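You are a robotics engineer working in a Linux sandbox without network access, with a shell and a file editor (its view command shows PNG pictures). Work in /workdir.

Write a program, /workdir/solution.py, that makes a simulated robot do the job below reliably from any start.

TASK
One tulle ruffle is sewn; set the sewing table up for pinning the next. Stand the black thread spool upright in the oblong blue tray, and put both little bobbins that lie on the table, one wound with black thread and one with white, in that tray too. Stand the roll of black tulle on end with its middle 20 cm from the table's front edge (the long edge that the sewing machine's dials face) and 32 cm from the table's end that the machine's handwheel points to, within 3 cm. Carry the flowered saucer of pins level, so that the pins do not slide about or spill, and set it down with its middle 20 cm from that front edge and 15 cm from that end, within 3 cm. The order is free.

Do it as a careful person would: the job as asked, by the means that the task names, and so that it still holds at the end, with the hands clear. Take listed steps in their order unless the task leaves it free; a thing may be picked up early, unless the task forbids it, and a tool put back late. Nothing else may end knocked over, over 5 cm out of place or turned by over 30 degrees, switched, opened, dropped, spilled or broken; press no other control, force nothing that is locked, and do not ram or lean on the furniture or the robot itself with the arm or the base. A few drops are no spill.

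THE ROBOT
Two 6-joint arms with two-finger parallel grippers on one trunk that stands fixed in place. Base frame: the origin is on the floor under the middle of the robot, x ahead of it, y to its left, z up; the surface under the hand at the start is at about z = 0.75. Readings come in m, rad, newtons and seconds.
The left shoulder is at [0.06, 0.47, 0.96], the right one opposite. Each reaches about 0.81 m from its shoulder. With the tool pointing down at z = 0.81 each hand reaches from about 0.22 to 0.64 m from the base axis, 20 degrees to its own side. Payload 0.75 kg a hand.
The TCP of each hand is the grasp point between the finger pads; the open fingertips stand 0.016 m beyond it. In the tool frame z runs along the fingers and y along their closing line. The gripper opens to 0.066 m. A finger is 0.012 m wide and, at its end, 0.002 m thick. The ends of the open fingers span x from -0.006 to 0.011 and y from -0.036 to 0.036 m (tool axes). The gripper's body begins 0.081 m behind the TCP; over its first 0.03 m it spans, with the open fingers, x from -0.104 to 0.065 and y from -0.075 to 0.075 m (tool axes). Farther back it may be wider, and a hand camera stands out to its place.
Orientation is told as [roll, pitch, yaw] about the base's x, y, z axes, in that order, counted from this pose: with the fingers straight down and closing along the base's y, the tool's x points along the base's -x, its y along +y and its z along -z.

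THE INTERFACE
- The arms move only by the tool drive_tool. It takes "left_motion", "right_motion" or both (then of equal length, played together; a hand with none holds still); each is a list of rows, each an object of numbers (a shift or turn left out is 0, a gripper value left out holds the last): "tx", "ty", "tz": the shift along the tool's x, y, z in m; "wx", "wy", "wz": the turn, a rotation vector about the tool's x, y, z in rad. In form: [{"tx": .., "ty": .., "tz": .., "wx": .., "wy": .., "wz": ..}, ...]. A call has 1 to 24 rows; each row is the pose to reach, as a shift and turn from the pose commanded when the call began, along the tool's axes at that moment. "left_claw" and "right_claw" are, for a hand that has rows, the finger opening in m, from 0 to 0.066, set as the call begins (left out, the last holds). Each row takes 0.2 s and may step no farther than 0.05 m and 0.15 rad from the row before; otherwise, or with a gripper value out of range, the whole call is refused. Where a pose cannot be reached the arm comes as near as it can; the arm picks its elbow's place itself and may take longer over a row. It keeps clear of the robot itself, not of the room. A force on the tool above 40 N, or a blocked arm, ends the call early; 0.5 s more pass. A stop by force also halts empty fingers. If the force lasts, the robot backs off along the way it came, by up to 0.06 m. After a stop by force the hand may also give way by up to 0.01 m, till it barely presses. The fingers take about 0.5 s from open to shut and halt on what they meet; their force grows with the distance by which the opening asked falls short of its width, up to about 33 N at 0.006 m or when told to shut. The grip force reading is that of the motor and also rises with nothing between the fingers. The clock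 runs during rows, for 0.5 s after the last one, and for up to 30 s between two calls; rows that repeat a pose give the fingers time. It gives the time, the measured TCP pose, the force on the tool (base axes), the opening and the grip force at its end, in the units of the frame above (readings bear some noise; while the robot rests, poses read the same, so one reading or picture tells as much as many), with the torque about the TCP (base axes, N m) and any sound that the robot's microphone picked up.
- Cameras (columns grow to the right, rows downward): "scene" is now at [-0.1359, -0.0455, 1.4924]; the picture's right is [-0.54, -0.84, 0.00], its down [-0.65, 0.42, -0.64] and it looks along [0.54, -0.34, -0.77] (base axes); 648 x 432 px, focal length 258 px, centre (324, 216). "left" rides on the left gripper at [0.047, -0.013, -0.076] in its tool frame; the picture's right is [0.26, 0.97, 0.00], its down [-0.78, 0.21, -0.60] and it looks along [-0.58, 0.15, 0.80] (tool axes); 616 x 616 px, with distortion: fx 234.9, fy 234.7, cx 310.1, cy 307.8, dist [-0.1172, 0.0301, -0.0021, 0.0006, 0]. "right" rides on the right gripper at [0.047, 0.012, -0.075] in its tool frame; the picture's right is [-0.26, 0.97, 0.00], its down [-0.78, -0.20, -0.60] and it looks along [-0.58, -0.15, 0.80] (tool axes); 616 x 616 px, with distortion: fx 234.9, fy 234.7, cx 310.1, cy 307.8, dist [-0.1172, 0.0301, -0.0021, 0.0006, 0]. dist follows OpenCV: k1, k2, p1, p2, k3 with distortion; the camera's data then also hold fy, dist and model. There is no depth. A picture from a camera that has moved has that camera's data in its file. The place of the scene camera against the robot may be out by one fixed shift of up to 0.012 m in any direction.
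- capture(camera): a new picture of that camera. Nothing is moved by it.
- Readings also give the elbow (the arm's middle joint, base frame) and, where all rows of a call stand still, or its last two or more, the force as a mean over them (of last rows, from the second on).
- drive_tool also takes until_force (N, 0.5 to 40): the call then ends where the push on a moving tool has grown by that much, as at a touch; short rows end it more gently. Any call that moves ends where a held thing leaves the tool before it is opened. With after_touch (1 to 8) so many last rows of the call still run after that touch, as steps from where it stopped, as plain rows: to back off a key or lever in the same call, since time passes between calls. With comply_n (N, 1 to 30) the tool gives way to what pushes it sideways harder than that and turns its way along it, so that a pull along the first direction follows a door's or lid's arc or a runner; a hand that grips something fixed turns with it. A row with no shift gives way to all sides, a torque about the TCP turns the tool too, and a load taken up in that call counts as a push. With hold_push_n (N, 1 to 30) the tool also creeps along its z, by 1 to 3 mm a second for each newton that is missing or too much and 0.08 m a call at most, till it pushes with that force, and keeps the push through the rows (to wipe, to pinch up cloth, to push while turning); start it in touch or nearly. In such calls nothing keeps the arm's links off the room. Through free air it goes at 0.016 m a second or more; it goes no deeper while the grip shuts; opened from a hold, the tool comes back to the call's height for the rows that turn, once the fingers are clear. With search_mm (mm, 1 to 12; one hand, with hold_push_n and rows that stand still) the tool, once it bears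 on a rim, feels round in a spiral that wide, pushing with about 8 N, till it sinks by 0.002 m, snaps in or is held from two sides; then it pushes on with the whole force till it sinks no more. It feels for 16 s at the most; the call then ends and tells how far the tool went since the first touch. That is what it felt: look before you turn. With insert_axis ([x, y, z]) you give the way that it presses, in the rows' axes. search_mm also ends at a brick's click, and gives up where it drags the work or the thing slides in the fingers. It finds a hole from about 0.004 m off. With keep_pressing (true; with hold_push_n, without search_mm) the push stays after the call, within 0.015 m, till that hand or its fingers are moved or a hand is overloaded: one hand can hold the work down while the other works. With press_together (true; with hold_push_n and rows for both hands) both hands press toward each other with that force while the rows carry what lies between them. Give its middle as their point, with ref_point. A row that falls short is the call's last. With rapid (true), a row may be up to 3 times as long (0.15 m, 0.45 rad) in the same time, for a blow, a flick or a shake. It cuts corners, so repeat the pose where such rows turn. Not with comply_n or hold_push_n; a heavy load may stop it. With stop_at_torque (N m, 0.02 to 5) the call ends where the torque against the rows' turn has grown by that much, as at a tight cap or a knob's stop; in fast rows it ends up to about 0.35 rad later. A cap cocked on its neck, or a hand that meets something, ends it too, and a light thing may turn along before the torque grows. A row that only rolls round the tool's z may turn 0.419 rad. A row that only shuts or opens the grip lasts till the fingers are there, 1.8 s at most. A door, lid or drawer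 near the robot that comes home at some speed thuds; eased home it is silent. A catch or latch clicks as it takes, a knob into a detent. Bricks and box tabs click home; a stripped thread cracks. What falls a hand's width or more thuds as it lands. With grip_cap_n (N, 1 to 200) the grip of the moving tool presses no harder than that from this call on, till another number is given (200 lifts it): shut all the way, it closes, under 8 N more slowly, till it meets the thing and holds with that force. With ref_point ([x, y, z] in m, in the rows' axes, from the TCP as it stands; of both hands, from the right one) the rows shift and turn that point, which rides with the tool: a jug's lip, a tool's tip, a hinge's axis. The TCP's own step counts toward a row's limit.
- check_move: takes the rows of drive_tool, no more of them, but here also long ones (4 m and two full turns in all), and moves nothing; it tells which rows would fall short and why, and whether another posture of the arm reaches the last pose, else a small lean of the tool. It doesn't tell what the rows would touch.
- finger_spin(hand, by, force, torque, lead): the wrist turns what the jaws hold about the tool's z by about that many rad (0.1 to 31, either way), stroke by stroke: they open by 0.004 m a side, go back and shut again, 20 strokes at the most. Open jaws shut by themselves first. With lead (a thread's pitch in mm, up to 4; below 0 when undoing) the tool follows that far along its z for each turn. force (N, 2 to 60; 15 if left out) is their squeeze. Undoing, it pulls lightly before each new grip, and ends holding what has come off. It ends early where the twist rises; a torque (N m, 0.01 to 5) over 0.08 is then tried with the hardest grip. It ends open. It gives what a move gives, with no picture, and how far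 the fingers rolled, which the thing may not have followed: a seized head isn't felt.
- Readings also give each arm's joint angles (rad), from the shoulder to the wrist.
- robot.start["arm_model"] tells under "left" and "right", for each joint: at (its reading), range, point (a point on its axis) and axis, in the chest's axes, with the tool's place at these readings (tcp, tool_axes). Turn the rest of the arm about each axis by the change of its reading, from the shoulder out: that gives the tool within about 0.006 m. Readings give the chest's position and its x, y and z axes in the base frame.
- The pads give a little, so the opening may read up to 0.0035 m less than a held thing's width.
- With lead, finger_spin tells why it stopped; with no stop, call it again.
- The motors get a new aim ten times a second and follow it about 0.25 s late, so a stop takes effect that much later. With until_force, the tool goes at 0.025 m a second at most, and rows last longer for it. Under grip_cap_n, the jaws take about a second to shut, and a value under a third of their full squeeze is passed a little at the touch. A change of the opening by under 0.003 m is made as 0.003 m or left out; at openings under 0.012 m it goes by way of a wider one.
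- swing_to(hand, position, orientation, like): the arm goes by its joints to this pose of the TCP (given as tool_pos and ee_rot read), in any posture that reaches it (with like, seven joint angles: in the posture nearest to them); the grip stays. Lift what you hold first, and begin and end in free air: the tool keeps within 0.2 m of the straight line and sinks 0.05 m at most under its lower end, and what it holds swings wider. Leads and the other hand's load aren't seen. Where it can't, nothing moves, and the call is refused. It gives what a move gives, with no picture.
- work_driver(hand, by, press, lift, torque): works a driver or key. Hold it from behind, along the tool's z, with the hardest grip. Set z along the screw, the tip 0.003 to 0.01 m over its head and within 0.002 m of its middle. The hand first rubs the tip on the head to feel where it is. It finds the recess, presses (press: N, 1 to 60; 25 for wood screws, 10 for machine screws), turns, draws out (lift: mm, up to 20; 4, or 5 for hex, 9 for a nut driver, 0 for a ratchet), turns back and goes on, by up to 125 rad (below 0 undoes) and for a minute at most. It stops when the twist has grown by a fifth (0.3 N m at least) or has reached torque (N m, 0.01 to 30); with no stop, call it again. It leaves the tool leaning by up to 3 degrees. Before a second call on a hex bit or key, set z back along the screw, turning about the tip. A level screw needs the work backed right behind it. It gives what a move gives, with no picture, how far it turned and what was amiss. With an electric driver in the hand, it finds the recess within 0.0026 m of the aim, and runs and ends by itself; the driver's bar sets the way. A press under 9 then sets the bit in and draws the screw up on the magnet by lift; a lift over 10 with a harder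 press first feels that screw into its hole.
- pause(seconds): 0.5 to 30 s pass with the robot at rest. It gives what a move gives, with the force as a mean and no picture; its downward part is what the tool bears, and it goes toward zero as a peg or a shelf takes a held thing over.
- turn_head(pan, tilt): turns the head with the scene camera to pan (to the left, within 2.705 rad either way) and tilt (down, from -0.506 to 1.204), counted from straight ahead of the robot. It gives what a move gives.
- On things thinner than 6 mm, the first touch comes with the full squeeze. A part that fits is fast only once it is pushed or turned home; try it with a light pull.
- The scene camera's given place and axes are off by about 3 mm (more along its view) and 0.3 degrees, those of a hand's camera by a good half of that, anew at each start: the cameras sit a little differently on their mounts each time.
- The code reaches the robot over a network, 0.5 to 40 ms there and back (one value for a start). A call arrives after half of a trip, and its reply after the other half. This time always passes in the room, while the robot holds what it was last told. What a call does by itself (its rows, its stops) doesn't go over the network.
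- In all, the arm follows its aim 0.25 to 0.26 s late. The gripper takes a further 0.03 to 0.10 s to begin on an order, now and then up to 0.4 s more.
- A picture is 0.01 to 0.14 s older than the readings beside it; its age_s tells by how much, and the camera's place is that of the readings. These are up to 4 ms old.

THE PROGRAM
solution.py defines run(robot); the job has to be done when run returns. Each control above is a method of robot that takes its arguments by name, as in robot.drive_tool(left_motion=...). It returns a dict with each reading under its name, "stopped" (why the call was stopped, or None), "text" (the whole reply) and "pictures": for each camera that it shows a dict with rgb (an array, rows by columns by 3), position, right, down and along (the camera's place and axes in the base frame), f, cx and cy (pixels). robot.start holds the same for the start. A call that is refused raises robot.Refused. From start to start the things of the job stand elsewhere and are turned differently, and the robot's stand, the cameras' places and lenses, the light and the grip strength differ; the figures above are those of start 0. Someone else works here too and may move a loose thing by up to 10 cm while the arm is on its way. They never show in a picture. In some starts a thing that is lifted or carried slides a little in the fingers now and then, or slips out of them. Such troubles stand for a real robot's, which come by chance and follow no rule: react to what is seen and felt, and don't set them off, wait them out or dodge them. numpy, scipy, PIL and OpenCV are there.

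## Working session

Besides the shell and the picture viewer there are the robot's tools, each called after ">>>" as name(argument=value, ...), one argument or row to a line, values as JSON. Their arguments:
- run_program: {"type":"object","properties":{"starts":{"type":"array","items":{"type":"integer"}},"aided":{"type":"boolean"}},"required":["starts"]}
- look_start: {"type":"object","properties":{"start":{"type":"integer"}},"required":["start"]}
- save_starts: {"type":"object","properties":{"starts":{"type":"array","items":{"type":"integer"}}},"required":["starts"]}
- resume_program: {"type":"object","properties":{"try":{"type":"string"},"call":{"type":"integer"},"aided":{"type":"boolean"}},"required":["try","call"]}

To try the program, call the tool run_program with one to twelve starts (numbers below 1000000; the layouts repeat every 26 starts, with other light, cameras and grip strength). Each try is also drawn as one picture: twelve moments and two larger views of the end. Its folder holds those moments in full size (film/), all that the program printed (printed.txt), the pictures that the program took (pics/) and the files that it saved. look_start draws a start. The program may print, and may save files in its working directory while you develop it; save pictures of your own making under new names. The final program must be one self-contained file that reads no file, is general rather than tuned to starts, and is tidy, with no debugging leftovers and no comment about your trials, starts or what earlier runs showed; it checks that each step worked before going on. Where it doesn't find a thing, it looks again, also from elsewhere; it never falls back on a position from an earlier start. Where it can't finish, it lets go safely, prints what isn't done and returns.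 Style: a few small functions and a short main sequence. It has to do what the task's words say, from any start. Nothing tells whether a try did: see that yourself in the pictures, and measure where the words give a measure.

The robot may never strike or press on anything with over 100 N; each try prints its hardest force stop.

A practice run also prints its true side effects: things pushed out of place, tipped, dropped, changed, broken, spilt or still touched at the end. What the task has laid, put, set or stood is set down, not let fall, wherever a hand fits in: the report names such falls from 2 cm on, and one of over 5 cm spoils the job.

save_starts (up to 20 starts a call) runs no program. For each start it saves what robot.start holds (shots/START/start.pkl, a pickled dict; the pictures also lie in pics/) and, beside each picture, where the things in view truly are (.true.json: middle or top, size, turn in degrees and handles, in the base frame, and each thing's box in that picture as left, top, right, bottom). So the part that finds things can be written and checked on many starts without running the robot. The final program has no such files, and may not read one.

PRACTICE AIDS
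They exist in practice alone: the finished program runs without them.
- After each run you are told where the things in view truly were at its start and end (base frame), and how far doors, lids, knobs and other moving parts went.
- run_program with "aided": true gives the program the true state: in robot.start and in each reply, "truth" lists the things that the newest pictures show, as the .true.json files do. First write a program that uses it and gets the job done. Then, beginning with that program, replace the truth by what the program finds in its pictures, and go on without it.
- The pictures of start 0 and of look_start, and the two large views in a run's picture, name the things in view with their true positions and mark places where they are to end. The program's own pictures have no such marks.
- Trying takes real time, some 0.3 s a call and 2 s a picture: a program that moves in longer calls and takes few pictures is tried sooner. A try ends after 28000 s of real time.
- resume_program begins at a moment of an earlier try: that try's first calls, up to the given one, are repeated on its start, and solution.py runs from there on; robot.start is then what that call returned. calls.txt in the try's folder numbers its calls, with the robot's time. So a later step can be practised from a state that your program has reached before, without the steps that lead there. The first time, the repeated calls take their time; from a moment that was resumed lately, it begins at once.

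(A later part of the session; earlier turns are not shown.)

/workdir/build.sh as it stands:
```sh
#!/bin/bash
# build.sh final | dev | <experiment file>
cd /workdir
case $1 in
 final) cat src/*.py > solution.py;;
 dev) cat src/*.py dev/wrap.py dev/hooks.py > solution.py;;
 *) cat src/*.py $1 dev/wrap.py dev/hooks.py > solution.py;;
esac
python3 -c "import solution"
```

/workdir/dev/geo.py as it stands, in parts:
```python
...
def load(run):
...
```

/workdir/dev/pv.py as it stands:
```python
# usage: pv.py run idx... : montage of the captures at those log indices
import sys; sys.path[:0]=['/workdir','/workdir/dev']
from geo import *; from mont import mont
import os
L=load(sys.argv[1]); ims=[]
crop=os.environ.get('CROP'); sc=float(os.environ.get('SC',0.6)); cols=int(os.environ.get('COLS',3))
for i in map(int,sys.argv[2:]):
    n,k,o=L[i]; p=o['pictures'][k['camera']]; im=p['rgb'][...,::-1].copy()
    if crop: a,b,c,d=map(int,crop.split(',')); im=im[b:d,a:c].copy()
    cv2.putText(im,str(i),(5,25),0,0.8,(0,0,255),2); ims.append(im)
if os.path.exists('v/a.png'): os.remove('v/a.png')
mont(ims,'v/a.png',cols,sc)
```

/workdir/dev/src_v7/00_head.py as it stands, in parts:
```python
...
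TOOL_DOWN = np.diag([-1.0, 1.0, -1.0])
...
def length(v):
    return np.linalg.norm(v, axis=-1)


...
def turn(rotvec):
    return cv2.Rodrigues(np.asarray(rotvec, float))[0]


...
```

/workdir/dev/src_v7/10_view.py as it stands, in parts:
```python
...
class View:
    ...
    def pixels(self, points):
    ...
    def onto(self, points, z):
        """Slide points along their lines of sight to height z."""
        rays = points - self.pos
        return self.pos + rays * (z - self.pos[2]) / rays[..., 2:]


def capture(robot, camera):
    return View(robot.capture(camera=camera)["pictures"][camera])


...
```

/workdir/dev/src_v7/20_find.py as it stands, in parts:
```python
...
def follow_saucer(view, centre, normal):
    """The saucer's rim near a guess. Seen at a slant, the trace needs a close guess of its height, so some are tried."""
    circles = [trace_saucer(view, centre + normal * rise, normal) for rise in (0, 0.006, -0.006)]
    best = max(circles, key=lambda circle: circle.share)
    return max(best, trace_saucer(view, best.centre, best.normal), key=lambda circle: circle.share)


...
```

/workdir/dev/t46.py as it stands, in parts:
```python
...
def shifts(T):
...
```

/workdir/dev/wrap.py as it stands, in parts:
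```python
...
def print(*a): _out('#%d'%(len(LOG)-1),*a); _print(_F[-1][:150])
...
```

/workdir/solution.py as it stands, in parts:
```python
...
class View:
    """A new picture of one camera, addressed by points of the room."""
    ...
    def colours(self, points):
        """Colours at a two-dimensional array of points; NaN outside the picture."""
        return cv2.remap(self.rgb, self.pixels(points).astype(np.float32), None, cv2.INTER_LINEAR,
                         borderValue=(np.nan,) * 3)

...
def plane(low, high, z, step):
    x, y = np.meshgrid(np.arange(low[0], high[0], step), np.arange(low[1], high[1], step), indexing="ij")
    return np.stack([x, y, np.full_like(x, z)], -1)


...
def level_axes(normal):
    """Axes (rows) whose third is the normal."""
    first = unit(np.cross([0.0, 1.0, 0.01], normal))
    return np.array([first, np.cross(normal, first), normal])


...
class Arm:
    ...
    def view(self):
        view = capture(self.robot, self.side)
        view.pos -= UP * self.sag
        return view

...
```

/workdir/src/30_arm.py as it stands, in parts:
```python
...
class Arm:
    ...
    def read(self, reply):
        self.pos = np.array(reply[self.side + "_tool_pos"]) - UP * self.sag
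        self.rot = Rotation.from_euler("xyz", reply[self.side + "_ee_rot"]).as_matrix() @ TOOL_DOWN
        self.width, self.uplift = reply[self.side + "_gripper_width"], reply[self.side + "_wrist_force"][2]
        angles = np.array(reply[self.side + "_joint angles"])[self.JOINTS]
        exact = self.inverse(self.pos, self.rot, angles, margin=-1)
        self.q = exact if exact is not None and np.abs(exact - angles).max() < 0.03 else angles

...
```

```bash
cd /workdir; head -5 runs/038_start220/calls.txt; sed -n 150,162p runs/038_start220/calls.txt | cut -c1-160; python3 - <<'EOF'
import pickle,numpy as np
L=pickle.load(open('/workdir/runs/038_start220/log.pkl','rb'))
rows=[[r[k] for k in ("tx","ty","tz","wx","wy","wz")] for r in L[157][1]['right_motion']]
np.set_printoptions(linewidth=200,suppress=True,precision=1)
print(np.array(rows)*1000)
src=open('/workdir/dev/t46.py').read().split("if __name__")[0]
open('/workdir/dev/x_leg.py','w').write(src+'''
ROWS=np.array(%r)
PIECE=2
def run(robot):
    p0,R0=np.zeros(3),np.eye(3)
    for a in range(0,len(ROWS),PIECE):
        rows=[]
        for r in ROWS[a:a+PIECE]:
            R=turn(r[3:]); rows.append(dict(zip(("tx","ty","tz","wx","wy","wz"),np.r_[(r[:3]-p0)@R0,Rotation.from_matrix(R0.T@R).as_rotvec()].tolist())))
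        p0,R0=r[:3],R
        o=robot.drive_tool(right_motion=rows)
        T=robot.capture(camera='right')['truth']; s=[t for t in T if t['name']=='flowered saucer' and 'centre' in t]; sh=shifts(T)
        print(a,o['clock'],np.round(np.array(o['right_tool_pos'])*1e3,1),s[0]['centre'],s[0]['tilt'],None if sh is None else round(np.median(sh),1),o['right_gripper_width'])
'''%rows)
EOF
./build.sh dev/x_leg.py
```

```text
1 1.8 s swing_to
2 4.1 s swing_to
3 5.3 s turn_head
4 5.3 s capture
5 6.5 s capture
150 272.5 s capture
151 275.4 s drive_tool
152 276.3 s drive_tool
153 278.9 s drive_tool
154 278.9 s capture
155 281.8 s drive_tool
156 281.8 s capture
157 286.3 s drive_tool
158 286.3 s capture
159 290.9 s drive_tool
160 290.9 s capture
161 295.4 s drive_tool
162 295.4 s capture
[[  2.3  -1.6  -0.   -1.4   8.6   1. ]
 [  1.6  -3.9  -3.5  -1.5   8.2   0.8]
 [  4.7  -6.   -6.6  -1.9  14.4  -3.2]
 [  8.8  -8.7 -10.7  -2.5  22.5  -8.5]
 [ 13.6 -11.9 -15.6  -3.2  32.1 -14.7]
 [ 19.  -15.5 -21.   -3.9  43.  -21.8]
 [ 24.8 -19.4 -26.9  -4.7  54.7 -29.4]
 [ 30.9 -23.5 -33.1  -5.5  66.9 -37.3]
 [ 37.1 -27.6 -39.3  -6.3  79.4 -45.3]
 [ 43.2 -31.6 -45.5  -7.1  91.7 -53.2]
 [ 49.1 -35.5 -51.4  -7.9 103.5 -60.7]
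 [ 54.5 -39.  -56.8  -8.6 114.4 -67.7]
 [ 59.3 -42.2 -61.7  -9.2 124.2 -73.9]
 [ 63.4 -44.9 -65.8  -9.7 132.3 -79.1]
 [ 66.5 -46.9 -69.  -10.1 138.6 -83.1]
 [ 68.5 -48.2 -71.  -10.3 142.7 -85.7]
 [ 69.2 -48.7 -71.7 -10.4 144.1 -86.6]]
```

>>> resume_program(
  try="038_start220",
  call=156,
  aided=true,
)

```text
start 220: the program ran to its end; ended at 290 s after 18 calls; force stops 0; side effects: pin was pushed out of place; pin was pushed out of place; pin was pushed out of place; pin was pushed out of place; saucer is still touched; picture: runs/039_start220/film.png
truly, at the start (base frame, m): thread spool middle [0.423, 0.261, 0.777], turned 139.0 degrees; bobbin tray top [0.267, 0.086, 0.752], turned -12.0 degrees; wound bobbin middle [0.433, -0.044, 0.756], turned -72.0 degrees; wound bobbin middle [0.373, 0.006, 0.756], turned 143.0 degrees; tulle roll middle [0.529, -0.253, 0.83], turned -47.0 degrees; sewing table front strip top [0.31, 0.348, 0.75], turned -90.0 degrees; flowered saucer middle [0.717, -0.309, 0.764], turned -50.0 degrees; bobbin tray middle [0.267, 0.086, 0.758], turned -12.0 degrees; thread spool middle [0.36, 0.298, 0.777], turned -90.0 degrees; gathered tulle ruffle middle [0.593, 0.02, 0.78], its own corners [[0.547, -0.068, 0.751], [0.554, 0.108, 0.786], [0.554, 0.118, 0.812], [0.546, -0.04, 0.816]], 44% lying open; stitch length dial middle [0.823, -0.081, 0.971], turned to 60.0 degrees (shut 0.0, open 180.0)
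truly, at the end (base frame, m): thread spool middle [0.251, 0.082, 0.781], turned 116.0 degrees; bobbin tray top [0.261, 0.088, 0.752], turned -11.0 degrees; wound bobbin middle [0.258, 0.057, 0.76], turned -25.0 degrees; wound bobbin middle [0.267, 0.113, 0.76], turned 62.0 degrees; tulle roll middle [0.364, -0.15, 0.83], turned -23.0 degrees; sewing table front strip top [0.31, 0.348, 0.75], turned -90.0 degrees; flowered saucer middle [0.606, -0.305, 0.779], turned -44.0 degrees; sewing pin middle [0.606, -0.309, 0.772], turned -88.0 degrees; sewing pin middle [0.609, -0.304, 0.772], turned -87.0 degrees; sewing pin middle [0.599, -0.296, 0.772], turned -118.0 degrees; sewing pin middle [0.593, -0.291, 0.771], turned -112.0 degrees; sewing pin middle [0.616, -0.307, 0.772], turned 88.0 degrees; sewing pin middle [0.6, -0.286, 0.771], turned 65.0 degrees; sewing pin middle [0.612, -0.286, 0.772], turned 94.0 degrees; sewing pin middle [0.624, -0.291, 0.772], turned -72.0 degrees; sewing pin middle [0.619, -0.286, 0.772], turned -78.0 degrees
truly, parts that move: stitch length dial turns from 0 (shut) to 180 (open) degrees: 60 at the start, 60 to 60 on the way, 60 at the end; stitch pattern dial turns from 0 (shut) to 180 (open) degrees: 0 at the start, 0 to 0 on the way, 0 at the end; speed slider slides from 22 (shut) to 44 (open) mm: 22 at the start, 22 to 22 on the way, 22 at the end; power switch turns from -14 (shut) to 14 (open) degrees: 14 at the start, 14 to 14 on the way, 14 at the end; accessory drawer slides from 0 (shut) to 48 (open) mm: 0 at the start, 0 to 0 on the way, 0 at the end; start stop button slides from 0 (shut) to 2 (open) mm: -0 at the start, -0 to -0 on the way, -0 at the end; reverse lever slides from 0 (shut) to 12 (open) mm: -0 at the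 start, -0 to -0 on the way, -0 at the end; bobbin cover slides from 0 (shut) to 34 (open) mm: 0 at the start, 0 to 0 on the way, 0 at the end
#2 0 282.8 [ 672.5 -349.9  793.9] [0.714, -0.305, 0.782] 0 0.6 0.0018
#4 2 283.7 [ 661.7 -350.9  794.7] [0.702, -0.306, 0.782] 0 0.4 0.0018
#6 4 284.7 [ 646.4 -351.7  795.5] [0.685, -0.305, 0.783] 0 1.1 0.0018
#8 6 285.6 [ 628.8 -353.7  795.5] [0.666, -0.306, 0.783] 1 0.6 0.0018
#10 8 286.6 [ 610.  -356.   798.6] [0.65, -0.304, 0.783] 2 13.5 0.0021
#12 10 287.5 [ 590.9 -358.6  795.8] [0.629, -0.305, 0.78] 2 13.8 0.0018
#14 12 288.4 [ 577.8 -358.3  794.2] [0.615, -0.304, 0.778] 2 12.8 0.0018
#16 14 289.4 [ 571.  -359.   795.3] [0.607, -0.304, 0.779] 2 13.1 0.0018
#18 16 290.1 [ 569.5 -359.6  794.8] [0.606, -0.305, 0.779] 2 13.7 0.0018
```

```bash
cd /workdir; SC=0.7 COLS=4 python3 dev/pv.py 039_start220 6 8 10 12; ls runs/039_start220/film | head -20
```

```text
00_0s.png
01_17s.png
02_38s.png
03_60s.png
04_76s.png
05_100s.png
06_127s.png
07_150s.png
08_178s.png
09_211s.png
10_251s.png
11_290s.png
```

View /workdir/v/a.png

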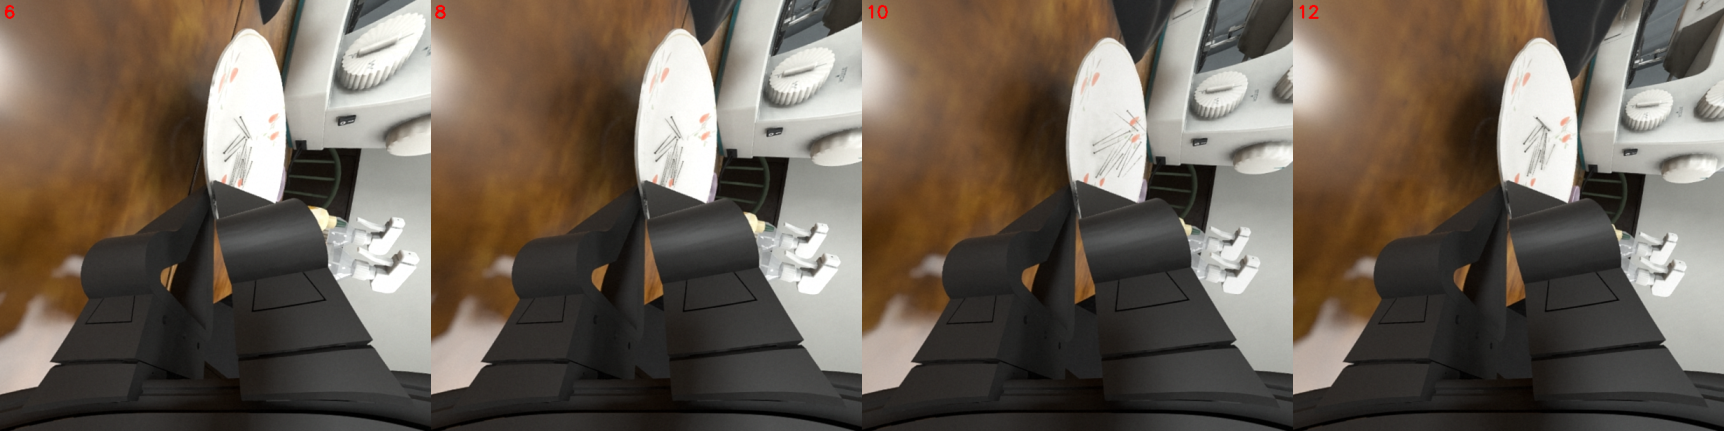

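View /workdir/runs/039_start220/film.png

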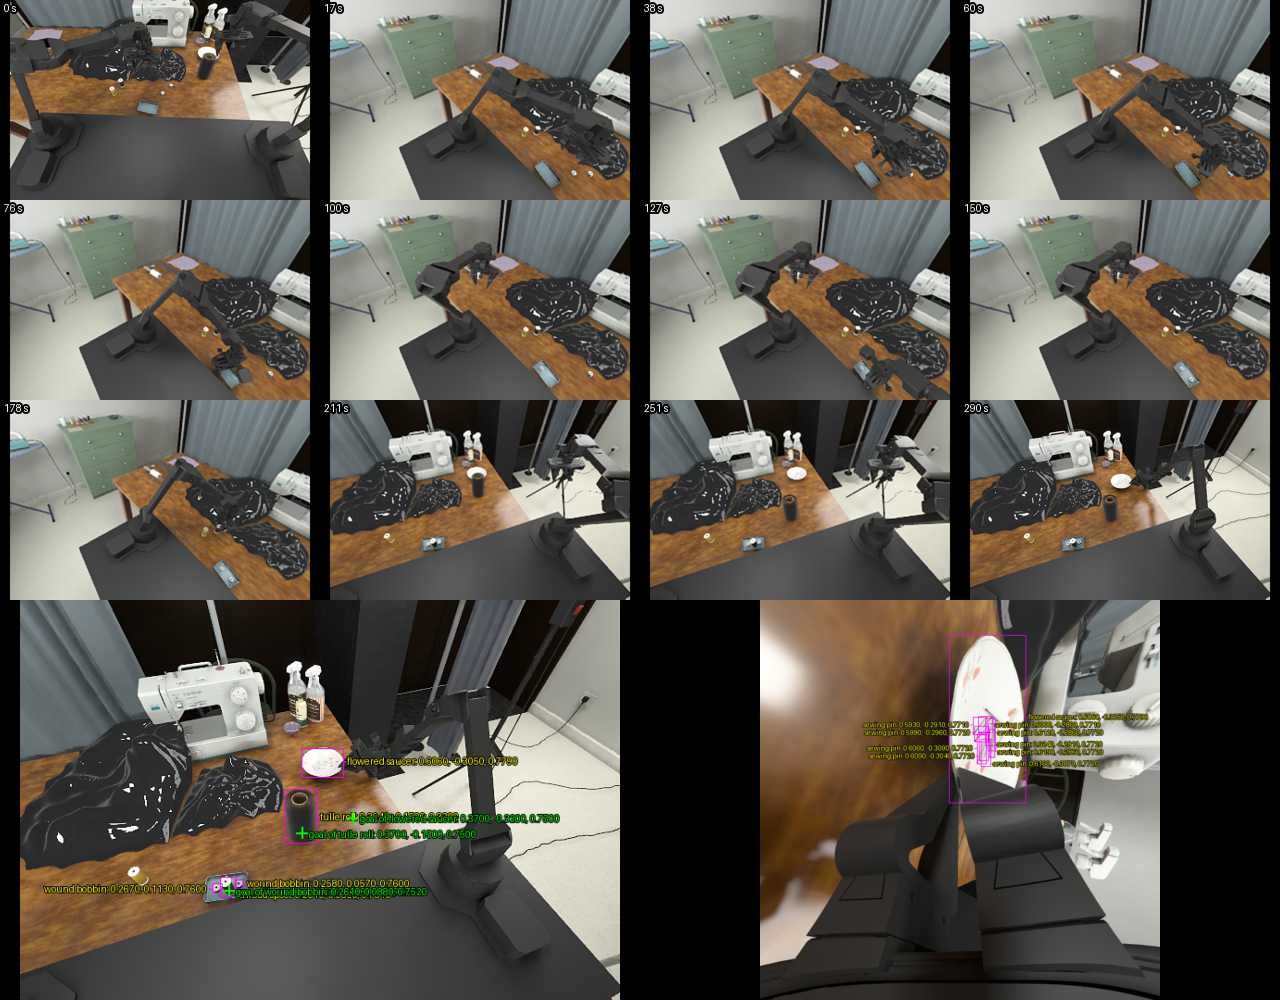

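```bash
cd /workdir; python3 - <<'EOF'
src=open('/workdir/dev/t46.py').read().split("if __name__")[0]
open('/workdir/dev/x_leg.py','w').write(src+'''
def run(robot):
    rot = Rotation.from_euler("xyz", robot.start["right_ee_rot"]).as_matrix() @ TOOL_DOWN
    step=np.array([-0.002,-0.002,0.004])@rot
    for a in range(12):
        o=robot.drive_tool(right_motion=[dict(zip(("tx","ty","tz"),(step*k).tolist())) for k in (0.5,1.5,2)])
        T=robot.capture(camera='right')['truth']; s=[t for t in T if t['name']=='flowered saucer' and 'centre' in t]; sh=shifts(T)
        print(a,o['clock'],np.round(np.array(o['right_tool_pos'])*1e3,1),s[0]['centre'],s[0]['tilt'],None if sh is None else round(np.median(sh),1),o['right_gripper_width'])
''')
EOF
./build.sh dev/x_leg.py
```

```text
(no output)
```

>>> resume_program(
  try="038_start220",
  call=156,
  aided=true,
)

```text
start 220: the program ran to its end; ended at 296 s after 24 calls; force stops 0; side effects: pin was pushed out of place; pin was pushed out of place; pin was pushed out of place; pin was pushed out of place; pin was pushed out of place; pin was pushed out of place; picture: runs/040_start220/film.png
truly, at the start (base frame, m): thread spool middle [0.423, 0.261, 0.777], turned 139.0 degrees; bobbin tray top [0.267, 0.086, 0.752], turned -12.0 degrees; wound bobbin middle [0.433, -0.044, 0.756], turned -72.0 degrees; wound bobbin middle [0.373, 0.006, 0.756], turned 143.0 degrees; tulle roll middle [0.529, -0.253, 0.83], turned -47.0 degrees; sewing table front strip top [0.31, 0.348, 0.75], turned -90.0 degrees; flowered saucer middle [0.717, -0.309, 0.764], turned -50.0 degrees; bobbin tray middle [0.267, 0.086, 0.758], turned -12.0 degrees; thread spool middle [0.36, 0.298, 0.777], turned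 -90.0 degrees; gathered tulle ruffle middle [0.593, 0.02, 0.78], its own corners [[0.547, -0.068, 0.751], [0.554, 0.108, 0.786], [0.554, 0.118, 0.812], [0.546, -0.04, 0.816]], 44% lying open; stitch length dial middle [0.823, -0.081, 0.971], turned to 60.0 degrees (shut 0.0, open 180.0)
truly, at the end (base frame, m): thread spool middle [0.251, 0.082, 0.781], turned 116.0 degrees; bobbin tray top [0.261, 0.088, 0.752], turned -11.0 degrees; wound bobbin middle [0.258, 0.057, 0.76], turned -25.0 degrees; wound bobbin middle [0.267, 0.113, 0.76], turned 62.0 degrees; tulle roll middle [0.364, -0.15, 0.83], turned -23.0 degrees; sewing table front strip top [0.31, 0.348, 0.75], turned -90.0 degrees; flowered saucer middle [0.675, -0.347, 0.882], turned -51.0 degrees; sewing pin middle [0.702, -0.188, 0.75], turned 159.0 degrees; starch spray trigger middle [0.902, -0.361, 0.94], turned to -0.0 degrees (shut 0.0, open 22.0); oil bottle cap middle [0.901, -0.319, 0.883], turned -148.0 degrees; machine oil bottle middle [0.901, -0.319, 0.818], turned -148.0 degrees; starch spray bottle middle [0.915, -0.378, 0.865], turned -142.0 degrees; lilac dish middle [0.875, -0.268, 0.761], turned -90.0 degrees; power switch middle [0.858, -0.154, 0.861], turned to 14.0 degrees (shut -14.0, open 14.0); starch spray trigger middle [0.957, -0.302, 0.94], turned to -0.0 degrees (shut 0.0, open 22.0); starch spray bottle middle [0.971, -0.319, 0.865], turned -138.0 degrees
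truly, parts that move: stitch length dial turns from 0 (shut) to 180 (open) degrees: 60 at the start, 60 to 60 on the way, 60 at the end; starch spray trigger turns from 0 (shut) to 22 (open) degrees: -0 at the start, -0 to -0 on the way, -0 at the end; power switch turns from -14 (shut) to 14 (open) degrees: 14 at the start, 14 to 14 on the way, 14 at the end; starch spray trigger turns from 0 (shut) to 22 (open) degrees: -0 at the start, -0 to -0 on the way, -0 at the end
#2 0 282.9 [ 673.9 -351.4  805. ] [0.716, -0.307, 0.794] 1 0.8 0.0018
#4 1 284.1 [ 669.4 -356.7  813. ] [0.711, -0.313, 0.802] 1 0.9 0.0018
#6 2 285.2 [ 665.8 -359.1  821.3] [0.708, -0.315, 0.81] 1 0.4 0.0018
#8 3 286.4 [ 662.6 -363.4  828.5] [0.705, -0.319, 0.818] 1 0.8 0.0018
#10 4 287.5 [ 658.4 -367.7  839.5] [0.703, -0.319, 0.825] 0 58.9 0.0021
#12 5 288.7 [ 653.3 -372.4  845.8] [0.698, -0.324, 0.832] 0 110.9 0.0018
#14 6 289.8 [ 650.1 -375.4  853.6] [0.695, -0.327, 0.84] 1 114.0 0.0018
#16 7 290.9 [ 645.3 -379.2  862.1] [0.69, -0.331, 0.848] 1 118.4 0.0018
#18 8 292.1 [ 640.2 -383.1  869.9] [0.685, -0.335, 0.856] 1 122.9 0.0018
#20 9 293.2 [ 637.5 -387.5  878.6] [0.683, -0.339, 0.865] 1 127.2 0.0018
#22 10 294.4 [ 634.2 -391.3  887.8] [0.68, -0.343, 0.874] 1 131.6 0.0018
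#24 11 295.5 [ 629.6 -395.3  895.8] [0.675, -0.347, 0.882] 1 136.4 0.0018
```

```bash
cd /workdir; ./build.sh dev; cat src/10_view.py; sed -n 188,400p src/20_find.py
```

```text
# ---------------------------------------------------------------- pictures

def white_balanced(rgb):
    """Take out the colour cast that the robot's own dark grey parts show."""
    pixels = cv2.blur(rgb, (4, 4))[::4, ::4].reshape(-1, 3)
    bright = pixels.max(1)
    grey = pixels[(bright > 20) & (bright < 110) & (pixels.min(1) > 0.7 * bright)]
    return rgb / np.median(grey / grey.mean(1, keepdims=True), 0) if len(grey) > 200 else rgb


class View:
    """A new picture of one camera, addressed by points of the room."""

    def __init__(self, picture):
        self.rgb = white_balanced(picture["rgb"].astype(np.float32))
        self.pos = np.array(picture["position"], float)
        self.rot = Rotation.from_matrix(np.c_[picture["right"], picture["down"], picture["along"]]).as_matrix()
        self.focal = np.array([picture["f"], picture.get("fy", picture["f"])])
        self.centre = np.array([picture["cx"], picture["cy"]]) - 0.5
        self.dist = np.array(picture.get("dist", np.zeros(5)), float)

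    def pixels(self, points):
        local = (points - self.pos) @ self.rot
        x, y = (np.clip(local[..., i] / np.maximum(local[..., 2], 1e-6), -3, 3) for i in (0, 1))
        k1, k2, p1, p2, k3 = self.dist
        r2 = x * x + y * y
        gain = 1 + r2 * (k1 + r2 * (k2 + r2 * k3))
        bent = np.stack([x * gain + 2 * p1 * x * y + p2 * (r2 + 2 * x * x),
                         y * gain + p1 * (r2 + 2 * y * y) + 2 * p2 * x * y], -1)
        return bent * self.focal + self.centre

    def colours(self, points):
        """Colours at a two-dimensional array of points; NaN outside the picture."""
        return cv2.remap(self.rgb, self.pixels(points).astype(np.float32), None, cv2.INTER_LINEAR,
                         borderValue=(np.nan,) * 3)

    def onto(self, points, z):
        """Slide points along their lines of sight to height z."""
        rays = points - self.pos
        return self.pos + rays * (z - self.pos[2]) / rays[..., 2:]


def capture(robot, camera):
    return View(robot.capture(camera=camera)["pictures"][camera])


def plane(low, high, z, step):
    x, y = np.meshgrid(np.arange(low[0], high[0], step), np.arange(low[1], high[1], step), indexing="ij")
    return np.stack([x, y, np.full_like(x, z)], -1)


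def tan(rgb):
    """Above 0 for wood, card and yellow thread, near 0 for white, grey and black, below 0 for blue."""
    return rgb[..., 0] - rgb[..., 2]


def warmth(rgb):
    return tan(rgb) / (rgb.sum(-1) + 30)


def blueness(rgb):
    return (rgb[..., 1:].mean(-1) - rgb[..., 0]) / (rgb.sum(-1) + 30)


def paleness(rgb):
    return rgb.min(-1)


def neighbours(image, radius, count=12):
    """For each cell of an image, the values on a circle round it (along a new first axis)."""
    pad = int(radius) + 2
    wide = np.pad(image, pad, mode="edge")
    rows, cols = image.shape
    return np.stack([wide[i:i + rows, j:j + cols] for i, j, _ in np.rint(around(count) * radius).astype(int) + pad])


def peaks(score, grid, least, spacing, most):
    score = np.nan_to_num(score).astype(np.float32)
    top = (score >= cv2.dilate(score, np.ones((spacing, spacing), np.uint8))) & (score > least)
    return grid[top][np.argsort(-score[top])[:most]]


def level_axes(normal):
    """Axes (rows) whose third is the normal."""
    first = unit(np.cross([0.0, 1.0, 0.01], normal))
    return np.array([first, np.cross(normal, first), normal])


def spoke_edges(view, centre, normal, radii, change, count):
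    """On each spoke of a circle, the first point where change(colours along the spoke) rises clearly."""
    spokes = centre + (around(count) @ level_axes(normal))[:, None] * np.linspace(*radii, 60)[:, None]
    levels = np.nan_to_num(change(view.colours(spokes))).astype(np.float32)
    slopes = np.gradient(cv2.GaussianBlur(levels, (0, 1), 2.0), axis=1)
    points = []
    for spoke, level, slope in zip(spokes, levels, slopes):
        i = int(np.argmax(level > max(0.08, 0.35 * level.max())))
        while 0 < i < 58 and slope[i + 1] > slope[i]:
            i += 1
        while i > 1 and slope[i - 1] > slope[i]:
            i -= 1
        if 0 < i < 57 and slope[i] > 0:
            weights = np.maximum(slope - 0.7 * slope[i], 0) * (np.abs(np.arange(60) - i) < 8)
            points.append(np.average(spoke, 0, weights))
    return np.reshape(points, (-1, 3))


def fit_circle(view, edge, centre, normal, radius):
    """The circle of known radius, facing about that way, that is seen at the edge points; and their misses (px)."""
    rays, tilts = unit(edge - view.pos), level_axes(normal)[:2]

    def misses(x):
        facing = unit(normal + x[3:] @ tilts)
        ranges = (x[:3] - view.pos) @ facing / (rays @ facing)
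        spokes = view.pos + rays * ranges[:, None] - x[:3]
        squash = np.abs(np.sum(unit(spokes) * unit(np.cross(rays, np.cross(facing, spokes))), 1))
        return (length(spokes) - radius) * squash / np.abs(ranges) * view.focal[0]

    x = np.r_[centre, 0, 0]
    for scale in (2.0, 0.4):
        x = least_squares(lambda x: np.r_[misses(x), 3 * x[3:]], x, loss="cauchy", f_scale=scale,
                          x_scale=[0.001] * 3 + [0.03] * 2, max_nfev=15).x
    return x[:3], unit(normal + x[3:] @ tilts), misses(x)


Circle = namedtuple("Circle", "centre normal share")


def trace_circle(view, centre, normal, radius, change, spans, count=36):
    """Fit a circle to the edge near a guess. Its size tells its distance; share is how much of it was seen."""
    facing = normal
    for span in spans:
        edge = spoke_edges(view, centre, facing, np.multiply(span, radius), change, count)
        if len(edge) < count / 3:
            return Circle(centre, normal, 0.0)
        guess = view.pos + (centre - view.pos) * radius / np.median(length(edge - centre))
        centre, facing, miss = fit_circle(view, edge, guess, normal, radius)
    size = radius / length(centre - view.pos) * view.focal[0]
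    return Circle(centre, facing, np.sum(np.abs(miss) < 0.35 + min(0.025 * size, 1.0)) / count)

    return tray if good else None
```

```bash
cd /workdir; SC=0.7 COLS=4 python3 dev/pv.py 040_start220 8 10 12 24; cat dev/geo.py | head -40
```

```text
import numpy as np, cv2, pickle
from scipy.spatial.transform import Rotation as Rot
class Cam:
    def __init__(s,p):
        s.rgb=p['rgb']; s.p=np.array(p['position'],float)
        R=np.c_[p['right'],p['down'],p['along']]; u,_,v=np.linalg.svd(R); s.R=u@v
        s.K=np.array([[p['f'],0,p['cx']],[0,p.get('fy',p['f']),p['cy']],[0,0,1.]]); s.dist=np.array(p.get('dist',np.zeros(5)),float)
    def proj(s,X):
        Y=(np.atleast_2d(X)-s.p)@s.R
        return cv2.projectPoints(Y,np.zeros(3),np.zeros(3),s.K,s.dist)[0].reshape(-1,2)
    def rays(s,uv):
        n=cv2.undistortPointsIter(np.array(uv,float).reshape(-1,1,2),s.K,s.dist,None,None,(3,40,1e-6)).reshape(-1,2)
        return np.c_[n,np.ones(len(n))]@s.R.T
    def on(s,uv,z):
        r=s.rays(uv); return s.p+r*((z-s.p[2])/r[:,2])[:,None]
def circ(c,r,n=60):
    a=np.linspace(0,2*np.pi,n); return np.array(c)+np.c_[r*np.cos(a),r*np.sin(a),0*a]
def overlay(cam,truth):
    im=cv2.cvtColor(cam.rgb,cv2.COLOR_RGB2BGR).copy()
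    def pl(X):
        Y=(X-cam.p)@cam.R
        if (Y[:,2]<0.02).any() or (np.abs(Y[:,:2]/Y[:,2:]).max()>2.5): return
        cv2.polylines(im,[(cam.proj(X)*16).astype(np.int32)],False,(0,255,0),1,cv2.LINE_AA,4)
    for t in truth:
        if 'foot_top_z' not in t: continue
        c=[*t['centre'][:2],t['foot_top_z'][1]]
        if t['name']=='bobbin tray':
            a=np.radians(t['yaw']); M=np.array([[np.cos(a),-np.sin(a),0],[np.sin(a),np.cos(a),0],[0,0,1]])
            pl(c+np.array([[1,1,0],[1,-1,0],[-1,-1,0],[-1,1,0],[1,1,0]])*[.035,.055,0]@M.T)
        else: pl(circ(c,0.021 if t['name']=='tulle roll' else t['size'][0]/2))
    return im
def load(run):
    L=pickle.load(open(f'/workdir/runs/{run}/log.pkl','rb')); last=None
    for n,k,o in L:
        for p in o.get('pictures',{}).values():
            if p.get('rgb') is None: p['rgb']=cv2.imdecode(p['png'],1)
        if 'clock' in o: last=o
        else:
            for a,b in last.items(): o.setdefault(a,b)
    return L
```

View /workdir/v/a.png

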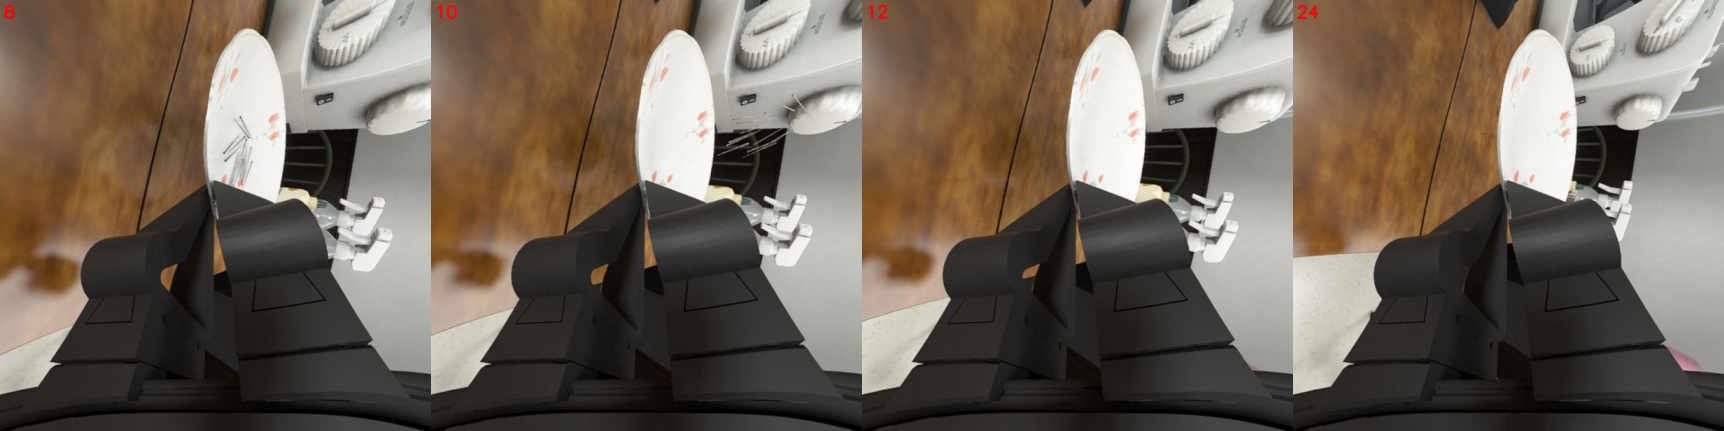

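```bash
cd /workdir; cat > dev/mk_leg.py <<'EOF'
import sys
cap,d=sys.argv[1],sys.argv[2]
src=open('/workdir/dev/t46.py').read().split("if __name__")[0]
open('/workdir/dev/x_leg.py','w').write(src+'''
def run(robot):
    rot = Rotation.from_euler("xyz", robot.start["right_ee_rot"]).as_matrix() @ TOOL_DOWN
    step=np.array([%s])@rot
    o=robot.drive_tool(right_motion=[{"tx":0}]*4,right_claw=0.0,grip_cap_n=%s)
    for a in range(8):
        T=robot.capture(camera='right')['truth']; s=[t for t in T if t['name']=='flowered saucer' and 'centre' in t]; sh=shifts(T)
        print(a,np.round(np.array(o['right_tool_pos'])*1e3,1),s and s[0]['centre'],s and s[0]['tilt'],None if sh is None else round(np.median(sh),1),o['right_gripper_width'],o['right_finger_force'])
        o=robot.drive_tool(right_motion=[dict(zip(("tx","ty","tz"),(step*k).tolist())) for k in (0.5,1.5,2)])
'''%(d,cap))
EOF
python3 dev/mk_leg.py 16 "-0.002,-0.002,0.004"; ./build.sh dev/x_leg.py
```

```text
(no output)
```

>>> resume_program(
  try="038_start220",
  call=156,
  aided=true,
)

```text
start 220: the program ran to its end; ended at 293 s after 17 calls; force stops 0; side effects: pin was pushed out of place; pin was pushed out of place; pin was pushed out of place; pin was pushed out of place; pin was pushed out of place; pin was pushed out of place; picture: runs/041_start220/film.png
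truly, at the start (base frame, m): thread spool middle [0.423, 0.261, 0.777], turned 139.0 degrees; bobbin tray top [0.267, 0.086, 0.752], turned -12.0 degrees; wound bobbin middle [0.433, -0.044, 0.756], turned -72.0 degrees; wound bobbin middle [0.373, 0.006, 0.756], turned 143.0 degrees; tulle roll middle [0.529, -0.253, 0.83], turned -47.0 degrees; sewing table front strip top [0.31, 0.348, 0.75], turned -90.0 degrees; flowered saucer middle [0.717, -0.309, 0.764], turned -50.0 degrees; bobbin tray middle [0.267, 0.086, 0.758], turned -12.0 degrees; thread spool middle [0.36, 0.298, 0.777], turned -90.0 degrees; gathered tulle ruffle middle [0.593, 0.02, 0.78], its own corners [[0.547, -0.068, 0.751], [0.554, 0.108, 0.786], [0.554, 0.118, 0.812], [0.546, -0.04, 0.816]], 44% lying open; stitch length dial middle [0.823, -0.081, 0.971], turned to 60.0 degrees (shut 0.0, open 180.0)
truly, at the end (base frame, m): thread spool middle [0.251, 0.082, 0.781], turned 116.0 degrees; bobbin tray top [0.261, 0.088, 0.752], turned -11.0 degrees; wound bobbin middle [0.258, 0.057, 0.76], turned -25.0 degrees; wound bobbin middle [0.267, 0.113, 0.76], turned 62.0 degrees; tulle roll middle [0.364, -0.15, 0.83], turned -23.0 degrees; sewing table front strip top [0.31, 0.348, 0.75], turned -90.0 degrees; flowered saucer middle [0.721, -0.295, 0.764], turned -50.0 degrees; sewing pin middle [0.688, -0.304, 0.759], turned -56.0 degrees; sewing pin middle [0.698, -0.297, 0.758], turned -15.0 degrees; sewing pin middle [0.714, -0.271, 0.759], turned 70.0 degrees; oil bottle cap middle [0.901, -0.319, 0.883], turned -148.0 degrees; machine oil bottle middle [0.901, -0.319, 0.818], turned -148.0 degrees; starch spray trigger middle [0.902, -0.361, 0.94], turned to -0.0 degrees (shut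 0.0, open 22.0); lilac dish middle [0.875, -0.268, 0.761], turned -90.0 degrees; starch spray bottle middle [0.915, -0.378, 0.865], turned -142.0 degrees; power switch middle [0.858, -0.154, 0.861], turned to 14.0 degrees (shut -14.0, open 14.0)
truly, parts that move: stitch length dial turns from 0 (shut) to 180 (open) degrees: 60 at the start, 60 to 60 on the way, 60 at the end; starch spray trigger turns from 0 (shut) to 22 (open) degrees: -0 at the start, -0 to -0 on the way, -0 at the end; power switch turns from -14 (shut) to 14 (open) degrees: 14 at the start, 14 to 14 on the way, 14 at the end
#2 0 [ 677.1 -348.8  796.7] [0.719, -0.305, 0.785] 1 0.4 0.0021 17.6
#4 1 [ 672.7 -352.   803.8] [0.714, -0.308, 0.792] 1 1.1 0.0021 17.7
#6 2 [ 669.5 -355.9  812.4] [0.711, -0.312, 0.801] 1 0.9 0.0021 17.3
#8 3 [ 666.7 -359.5  820.8] [0.709, -0.316, 0.809] 1 0.7 0.0021 16.7
#10 4 [ 662.4 -362.9  829.9] [0.704, -0.319, 0.819] 1 0.7 0.0021 17.3
#12 5 [ 658.4 -368.3  841.9] [0.721, -0.295, 0.764] 0 14.6 0.0 0.1
#14 6 [ 653.8 -370.8  836.4] [0.721, -0.295, 0.764] 0 11.5 0.0 0.0
#16 7 [ 649.1 -374.6  843.1] [0.721, -0.295, 0.764] 0 14.6 0.0 0.0
```

```bash
cd /workdir; python3 dev/t48.py carry 033 034 035 036 | awk '{ split($0,a,"p"); if ($0 ~ /p([3-9]|[0-9][0-9])( |$)/) print }'; python3 dev/t48.py carry 033 034 035 036 | grep -o "h *[0-9]*" | tr -d 'h ' | sort -n | uniq -c | head -12 | tr '\n' ';'
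```

```text
033_start153 h13 T1 c6,48 p1 | h19 T1 c7,48 p1 | h 6 T2 c2,59 p2 | h10 T2 c0,62 p5 | h10 T3 c1,68 p5
034_start103 h14 T0 c5,44 p4 | h17 T2 c5,45 p4 | h14 T2 c4,45 p4 | h17 T2 c5,45 p4 | h17 T3 c5,50 p4
035_start175 h13 T5 c3,45 p3 | h18 T1 c3,44 p3 | h10 T3 c-1,53 p8 | h16 T2 c0,54 p8 | h11 T2 c0,62 p8 | h14 T2 c1,64 p9
035_start175 h19 T3 c4,55 p9 | h21 T0 c3,51 p8
      1 5;      1 6;      6 7;      3 8;      4 9;     10 10;     16 11;     17 12;     26 13;     25 14;     22 15;     16 16;
```

```bash
cd /workdir; sed -n 1,143p src/20_find.py | grep -n "def follow_saucer" -A14; cat > dev/t51.py <<'EOF'
# how much of the saucer's floor the pins darken, at the first and last look of the carry
import sys,glob,re; sys.path[:0]=['/workdir','/workdir/dev']
import pickle, numpy as np, cv2
import solution as S
def pin_share(view, saucer):
    floor = saucer.centre - 0.021*saucer.normal + S.plane((-0.03,-0.03),(0.03,0.03),0,0.0005) @ S.level_axes(saucer.normal)
    red = view.colours(floor)[...,0]
    return np.mean(red < 0.85*np.nanpercentile(red,75))
from scipy.spatial.transform import Rotation
def measure(L,i):
    j=max(x for x in range(i) if 'right_tool_pos' in L[x][2]); o=L[j][2]
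    p=dict(L[i][2]['pictures']['right']); p['rgb']=cv2.imdecode(p['png'],1); v=S.View(p)
    rot=Rotation.from_euler('xyz',o['right_ee_rot']).as_matrix()@S.TOOL_DOWN
    c=S.follow_saucer(v,np.array(o['right_tool_pos'])+rot@(0.004,0.039,0.052),rot@(0,np.cos(S.RIM_SLOPE),-np.sin(S.RIM_SLOPE)))
    return pin_share(v,c) if c.share>0.5 else np.nan
for pat in sys.argv[1:]:
  for d in sorted(glob.glob('/workdir/runs/%s_start*'%pat)):
    L=pickle.load(open(d+'/log.pkl','rb'))
    A=[i for i,(n,k,o) in enumerate(L) if k.get('grip_cap_n')==200]
    if not A: print(d[-12:],[round(measure(L,i),3) for i in range(len(L)) if L[i][0]=='capture']); continue
    for a in A:
        b=min([i for i,(n,k,o) in enumerate(L) if k.get('right_claw')==0.0065 and i>a],default=a)
        I=[i for i in range(a,b) if L[i][0]=='capture'][:6]
        print(d[-12:],' '.join('%.3f'%measure(L,i) for i in I))
EOF
python3 dev/t51.py 040 039 038 037 036 035
```

```text
77:def follow_saucer(view, centre, normal):
78-    """The saucer's rim near a guess. Seen at a slant, the trace needs a close guess of its height, so some are tried."""
79-    circles = [trace_saucer(view, centre + normal * rise, normal) for rise in (0, 0.006, -0.006)]
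80-    best = max(circles, key=lambda circle: circle.share)
81-    return max(best, trace_saucer(view, best.centre, best.normal), key=lambda circle: circle.share)
82-
83-
84-def is_china(view, centre):
85-    """Whether a disc of the saucer's size is mostly of an even white."""
86-    pale = np.nan_to_num(paleness(view.colours(centre + around(24) * np.linspace(0.04, 0.065, 4)[:, None, None])))
87-    return np.mean(pale > max(0.8 * np.percentile(pale, 90), 90)) > 0.55
88-
89-
90-def find_saucer(view, low, high):
91-    """The rim of the saucer, a white disc on the darker table."""
040_start220 [np.float64(0.296), np.float64(0.292), np.float64(0.294), np.float64(0.303), np.float64(0.13), np.float64(0.119), np.float64(0.12), np.float64(0.118), np.float64(0.123), np.float64(0.126), np.float64(0.134), np.float64(0.117)]
039_start220 [np.float64(0.286), np.float64(0.315), np.float64(0.3), np.float64(0.308), np.float64(0.188), np.float64(0.237), np.float64(0.243), np.float64(0.237), np.float64(0.237)]
038_start205 0.348 0.328 0.328 0.326 0.326 0.335
038_start208 0.297 0.283 0.248 0.234 0.236 0.199
038_start213 0.362 0.391 0.371 0.359 0.322 0.323
038_start214 0.270 0.286 0.273 0.258 0.242 0.245
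038_start215 0.118 0.115 0.165 0.158 0.100 0.111
038_start216 0.322 0.314 0.295 0.274 0.264 0.264
038_start217 0.380 0.323 0.276 0.231 0.230 0.222
038_start218 0.292 0.300 0.308 0.312 0.323 0.315
038_start219 0.226 0.235 0.217 0.231 0.223 0.218
038_start220 0.305 0.307 0.240 0.221 0.259 0.264
038_start220 0.292 0.281 0.234 0.281 0.284 0.279
038_start221 0.280 0.290 0.295 0.283 0.294 0.305
038_start222 0.239 0.198 0.240 0.233 0.223 0.234
037_start201 0.309 0.305 0.297 0.271 0.212 0.242
037_start202 0.272 0.269 0.289 0.289 0.242 0.244
037_start203 0.317 0.344 0.311 0.297 0.291 0.266
037_start204 0.226 0.220 0.191 0.211 0.207 0.204
037_start205 0.330 0.320 0.306 0.318 0.324 0.329
037_start206 0.412 0.422 0.404 0.367 0.350 0.342
037_start206 0.345 0.361 0.339 0.332 0.328 0.337
037_start207 0.252 0.262 0.263 0.260 0.237 0.260
037_start208 0.294 0.293 0.250 0.239 0.200 0.219
037_start209 0.257 0.368 0.350 0.335 0.309 0.297
037_start210 0.281 0.287 0.275 0.266 0.225 0.186
037_start211 0.316 0.311 0.311 0.277 0.281 0.277
037_start212 0.289 0.294 0.272 0.270 0.259 0.264
036_start169 0.291 0.287 0.286 0.279 0.171 0.283
036_start179 0.308 0.334 0.372 0.344 0.229 0.334
036_start180 0.394 0.386 0.395 0.387 0.349 0.393
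036_start181 0.315 0.326 0.310 0.300 0.293 0.309
036_start182 0.289 0.295 0.267 0.259 0.223 0.224
036_start183 0.380 0.384 0.376 0.344 0.330 0.315
036_start185 0.276 0.249 0.263 0.248 0.239 0.256
036_start186 0.291 0.311 0.285 0.252 0.250 0.255
036_start187 0.379 0.368 0.348 0.330 0.340 0.341
036_start188 0.244 0.175 0.249 0.234 0.191 0.173
036_start189 0.214 0.222 0.175 0.157 0.126 0.154
036_start189 0.178 0.182 0.100 0.117 0.124 0.126
036_start200 0.277 0.262 0.275 0.268 0.252 0.268
035_start155 0.323 0.307 0.294 0.293 0.287 0.284
035_start158 0.230 0.227 0.200 0.205 0.147 0.165
035_start169 0.274 0.281 0.291 0.281 0.294 0.280
035_start170 0.228 0.245 0.246 0.227 0.209 0.232
035_start171 0.285 0.303 0.324 0.284 0.279 0.291
035_start172 0.305 0.328 0.274 0.284 0.230 0.202
035_start173 0.223 0.214 0.220 0.193 0.239 0.246
035_start174 0.186 0.259 0.255 0.268 0.263 0.273
035_start175 0.309 0.295 0.253 0.242 0.208 0.245
035_start175 0.253 0.218 0.195 0.261 0.265 0.241
035_start176 0.167 0.158 0.168 0.176 0.206 0.210
035_start177 0.290 0.299 0.252 0.282 0.268 0.264
035_start178 0.262 0.259 0.241 0.228 0.225 0.234
```

```bash
cd /workdir; python3 - <<'EOF'
s=open('/workdir/dev/t51.py').read()
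a=s.index('def pin_share'); b=s.index('from scipy')
s=s[:a]+'''def pin_share(view, saucer):
    floor = saucer.centre + S.plane((-0.035,-0.035),(0.035,0.035),-0.021,0.0005)
    floor = floor[S.length(view.onto(floor, saucer.centre[2]) - saucer.centre) < 0.064]
    red = view.rgb[..., 0]
    lines = cv2.morphologyEx(red, cv2.MORPH_BLACKHAT, np.ones((7, 7), np.uint8)) / (red + 30)
    return np.mean(cv2.remap(lines, view.pixels(floor).astype(np.float32)[None], None, cv2.INTER_LINEAR) > 0.12)
'''+s[b:]
s=s.replace("[round(measure(L,i),3) for i in range(len(L)) if L[i][0]=='capture']","' '.join('%.3f'%measure(L,i) for i in range(len(L)) if L[i][0]=='capture')")
open('/workdir/dev/t51.py','w').write(s)
EOF
python3 dev/t51.py 040 039 038 037 036 035 034 | awk '{m=9;M=0; for(i=2;i<=NF;i++){if($i<m)m=$i; if($i>M)M=$i}; if (NR<3) print; else printf "%s %.2f-%.2f; ", substr($1,10), m, M}'
```

```text
040_start220 0.121 0.116 0.116 0.114 0.000 0.000 0.000 0.000 0.000 0.000 0.000 0.000
039_start220 0.122 0.118 0.120 0.120 0.056 0.102 0.100 0.102 0.104
205 0.15-0.18; 208 0.09-0.11; 213 0.11-0.15; 214 0.10-0.12; 215 0.04-0.11; 216 0.10-0.14; 217 0.11-0.14; 218 0.13-0.16; 219 0.12-0.16; 220 0.10-0.12; 220 0.13-0.15; 221 0.12-0.14; 222 0.10-0.13; 201 0.12-0.13; 202 0.12-0.15; 203 0.13-0.14; 204 0.11-0.13; 205 0.15-0.19; 206 0.11-0.16; 206 0.12-0.17; 207 0.13-0.16; 208 0.08-0.11; 209 0.10-0.14; 210 0.12-0.14; 211 0.11-0.13; 212 0.14-0.15; 169 0.08-0.09; 179 0.06-0.08; 180 0.14-0.18; 181 0.16-0.19; 182 0.13-0.15; 183 0.07-0.12; 185 0.13-0.15; 186 0.10-0.12; 187 0.14-0.20; 188 0.09-0.13; 189 0.03-0.05; 189 0.04-0.07; 200 0.13-0.15; 155 0.13-0.18; 158 0.04-0.10; 169 0.08-0.10; 170 0.08-0.10; 171 0.14-0.19; 172 0.12-0.16; 173 0.12-0.15; 174 0.11-0.13; 175 0.06-0.10; 175 0.08-0.11; 176 0.03-0.10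; 177 0.14-0.16; 178 0.10-0.12; 103 0.13-0.15; 145 0.16-0.20; 155 0.13-0.17; 157 0.13-0.18; 158 0.06-0.10; 160 0.15-0.17; 161 0.12-0.17; 162 0.13-0.15; 164 0.10-0.14; 166 0.12-0.15; 167 0.10-0.14; 168 0.14-0.19; 
```

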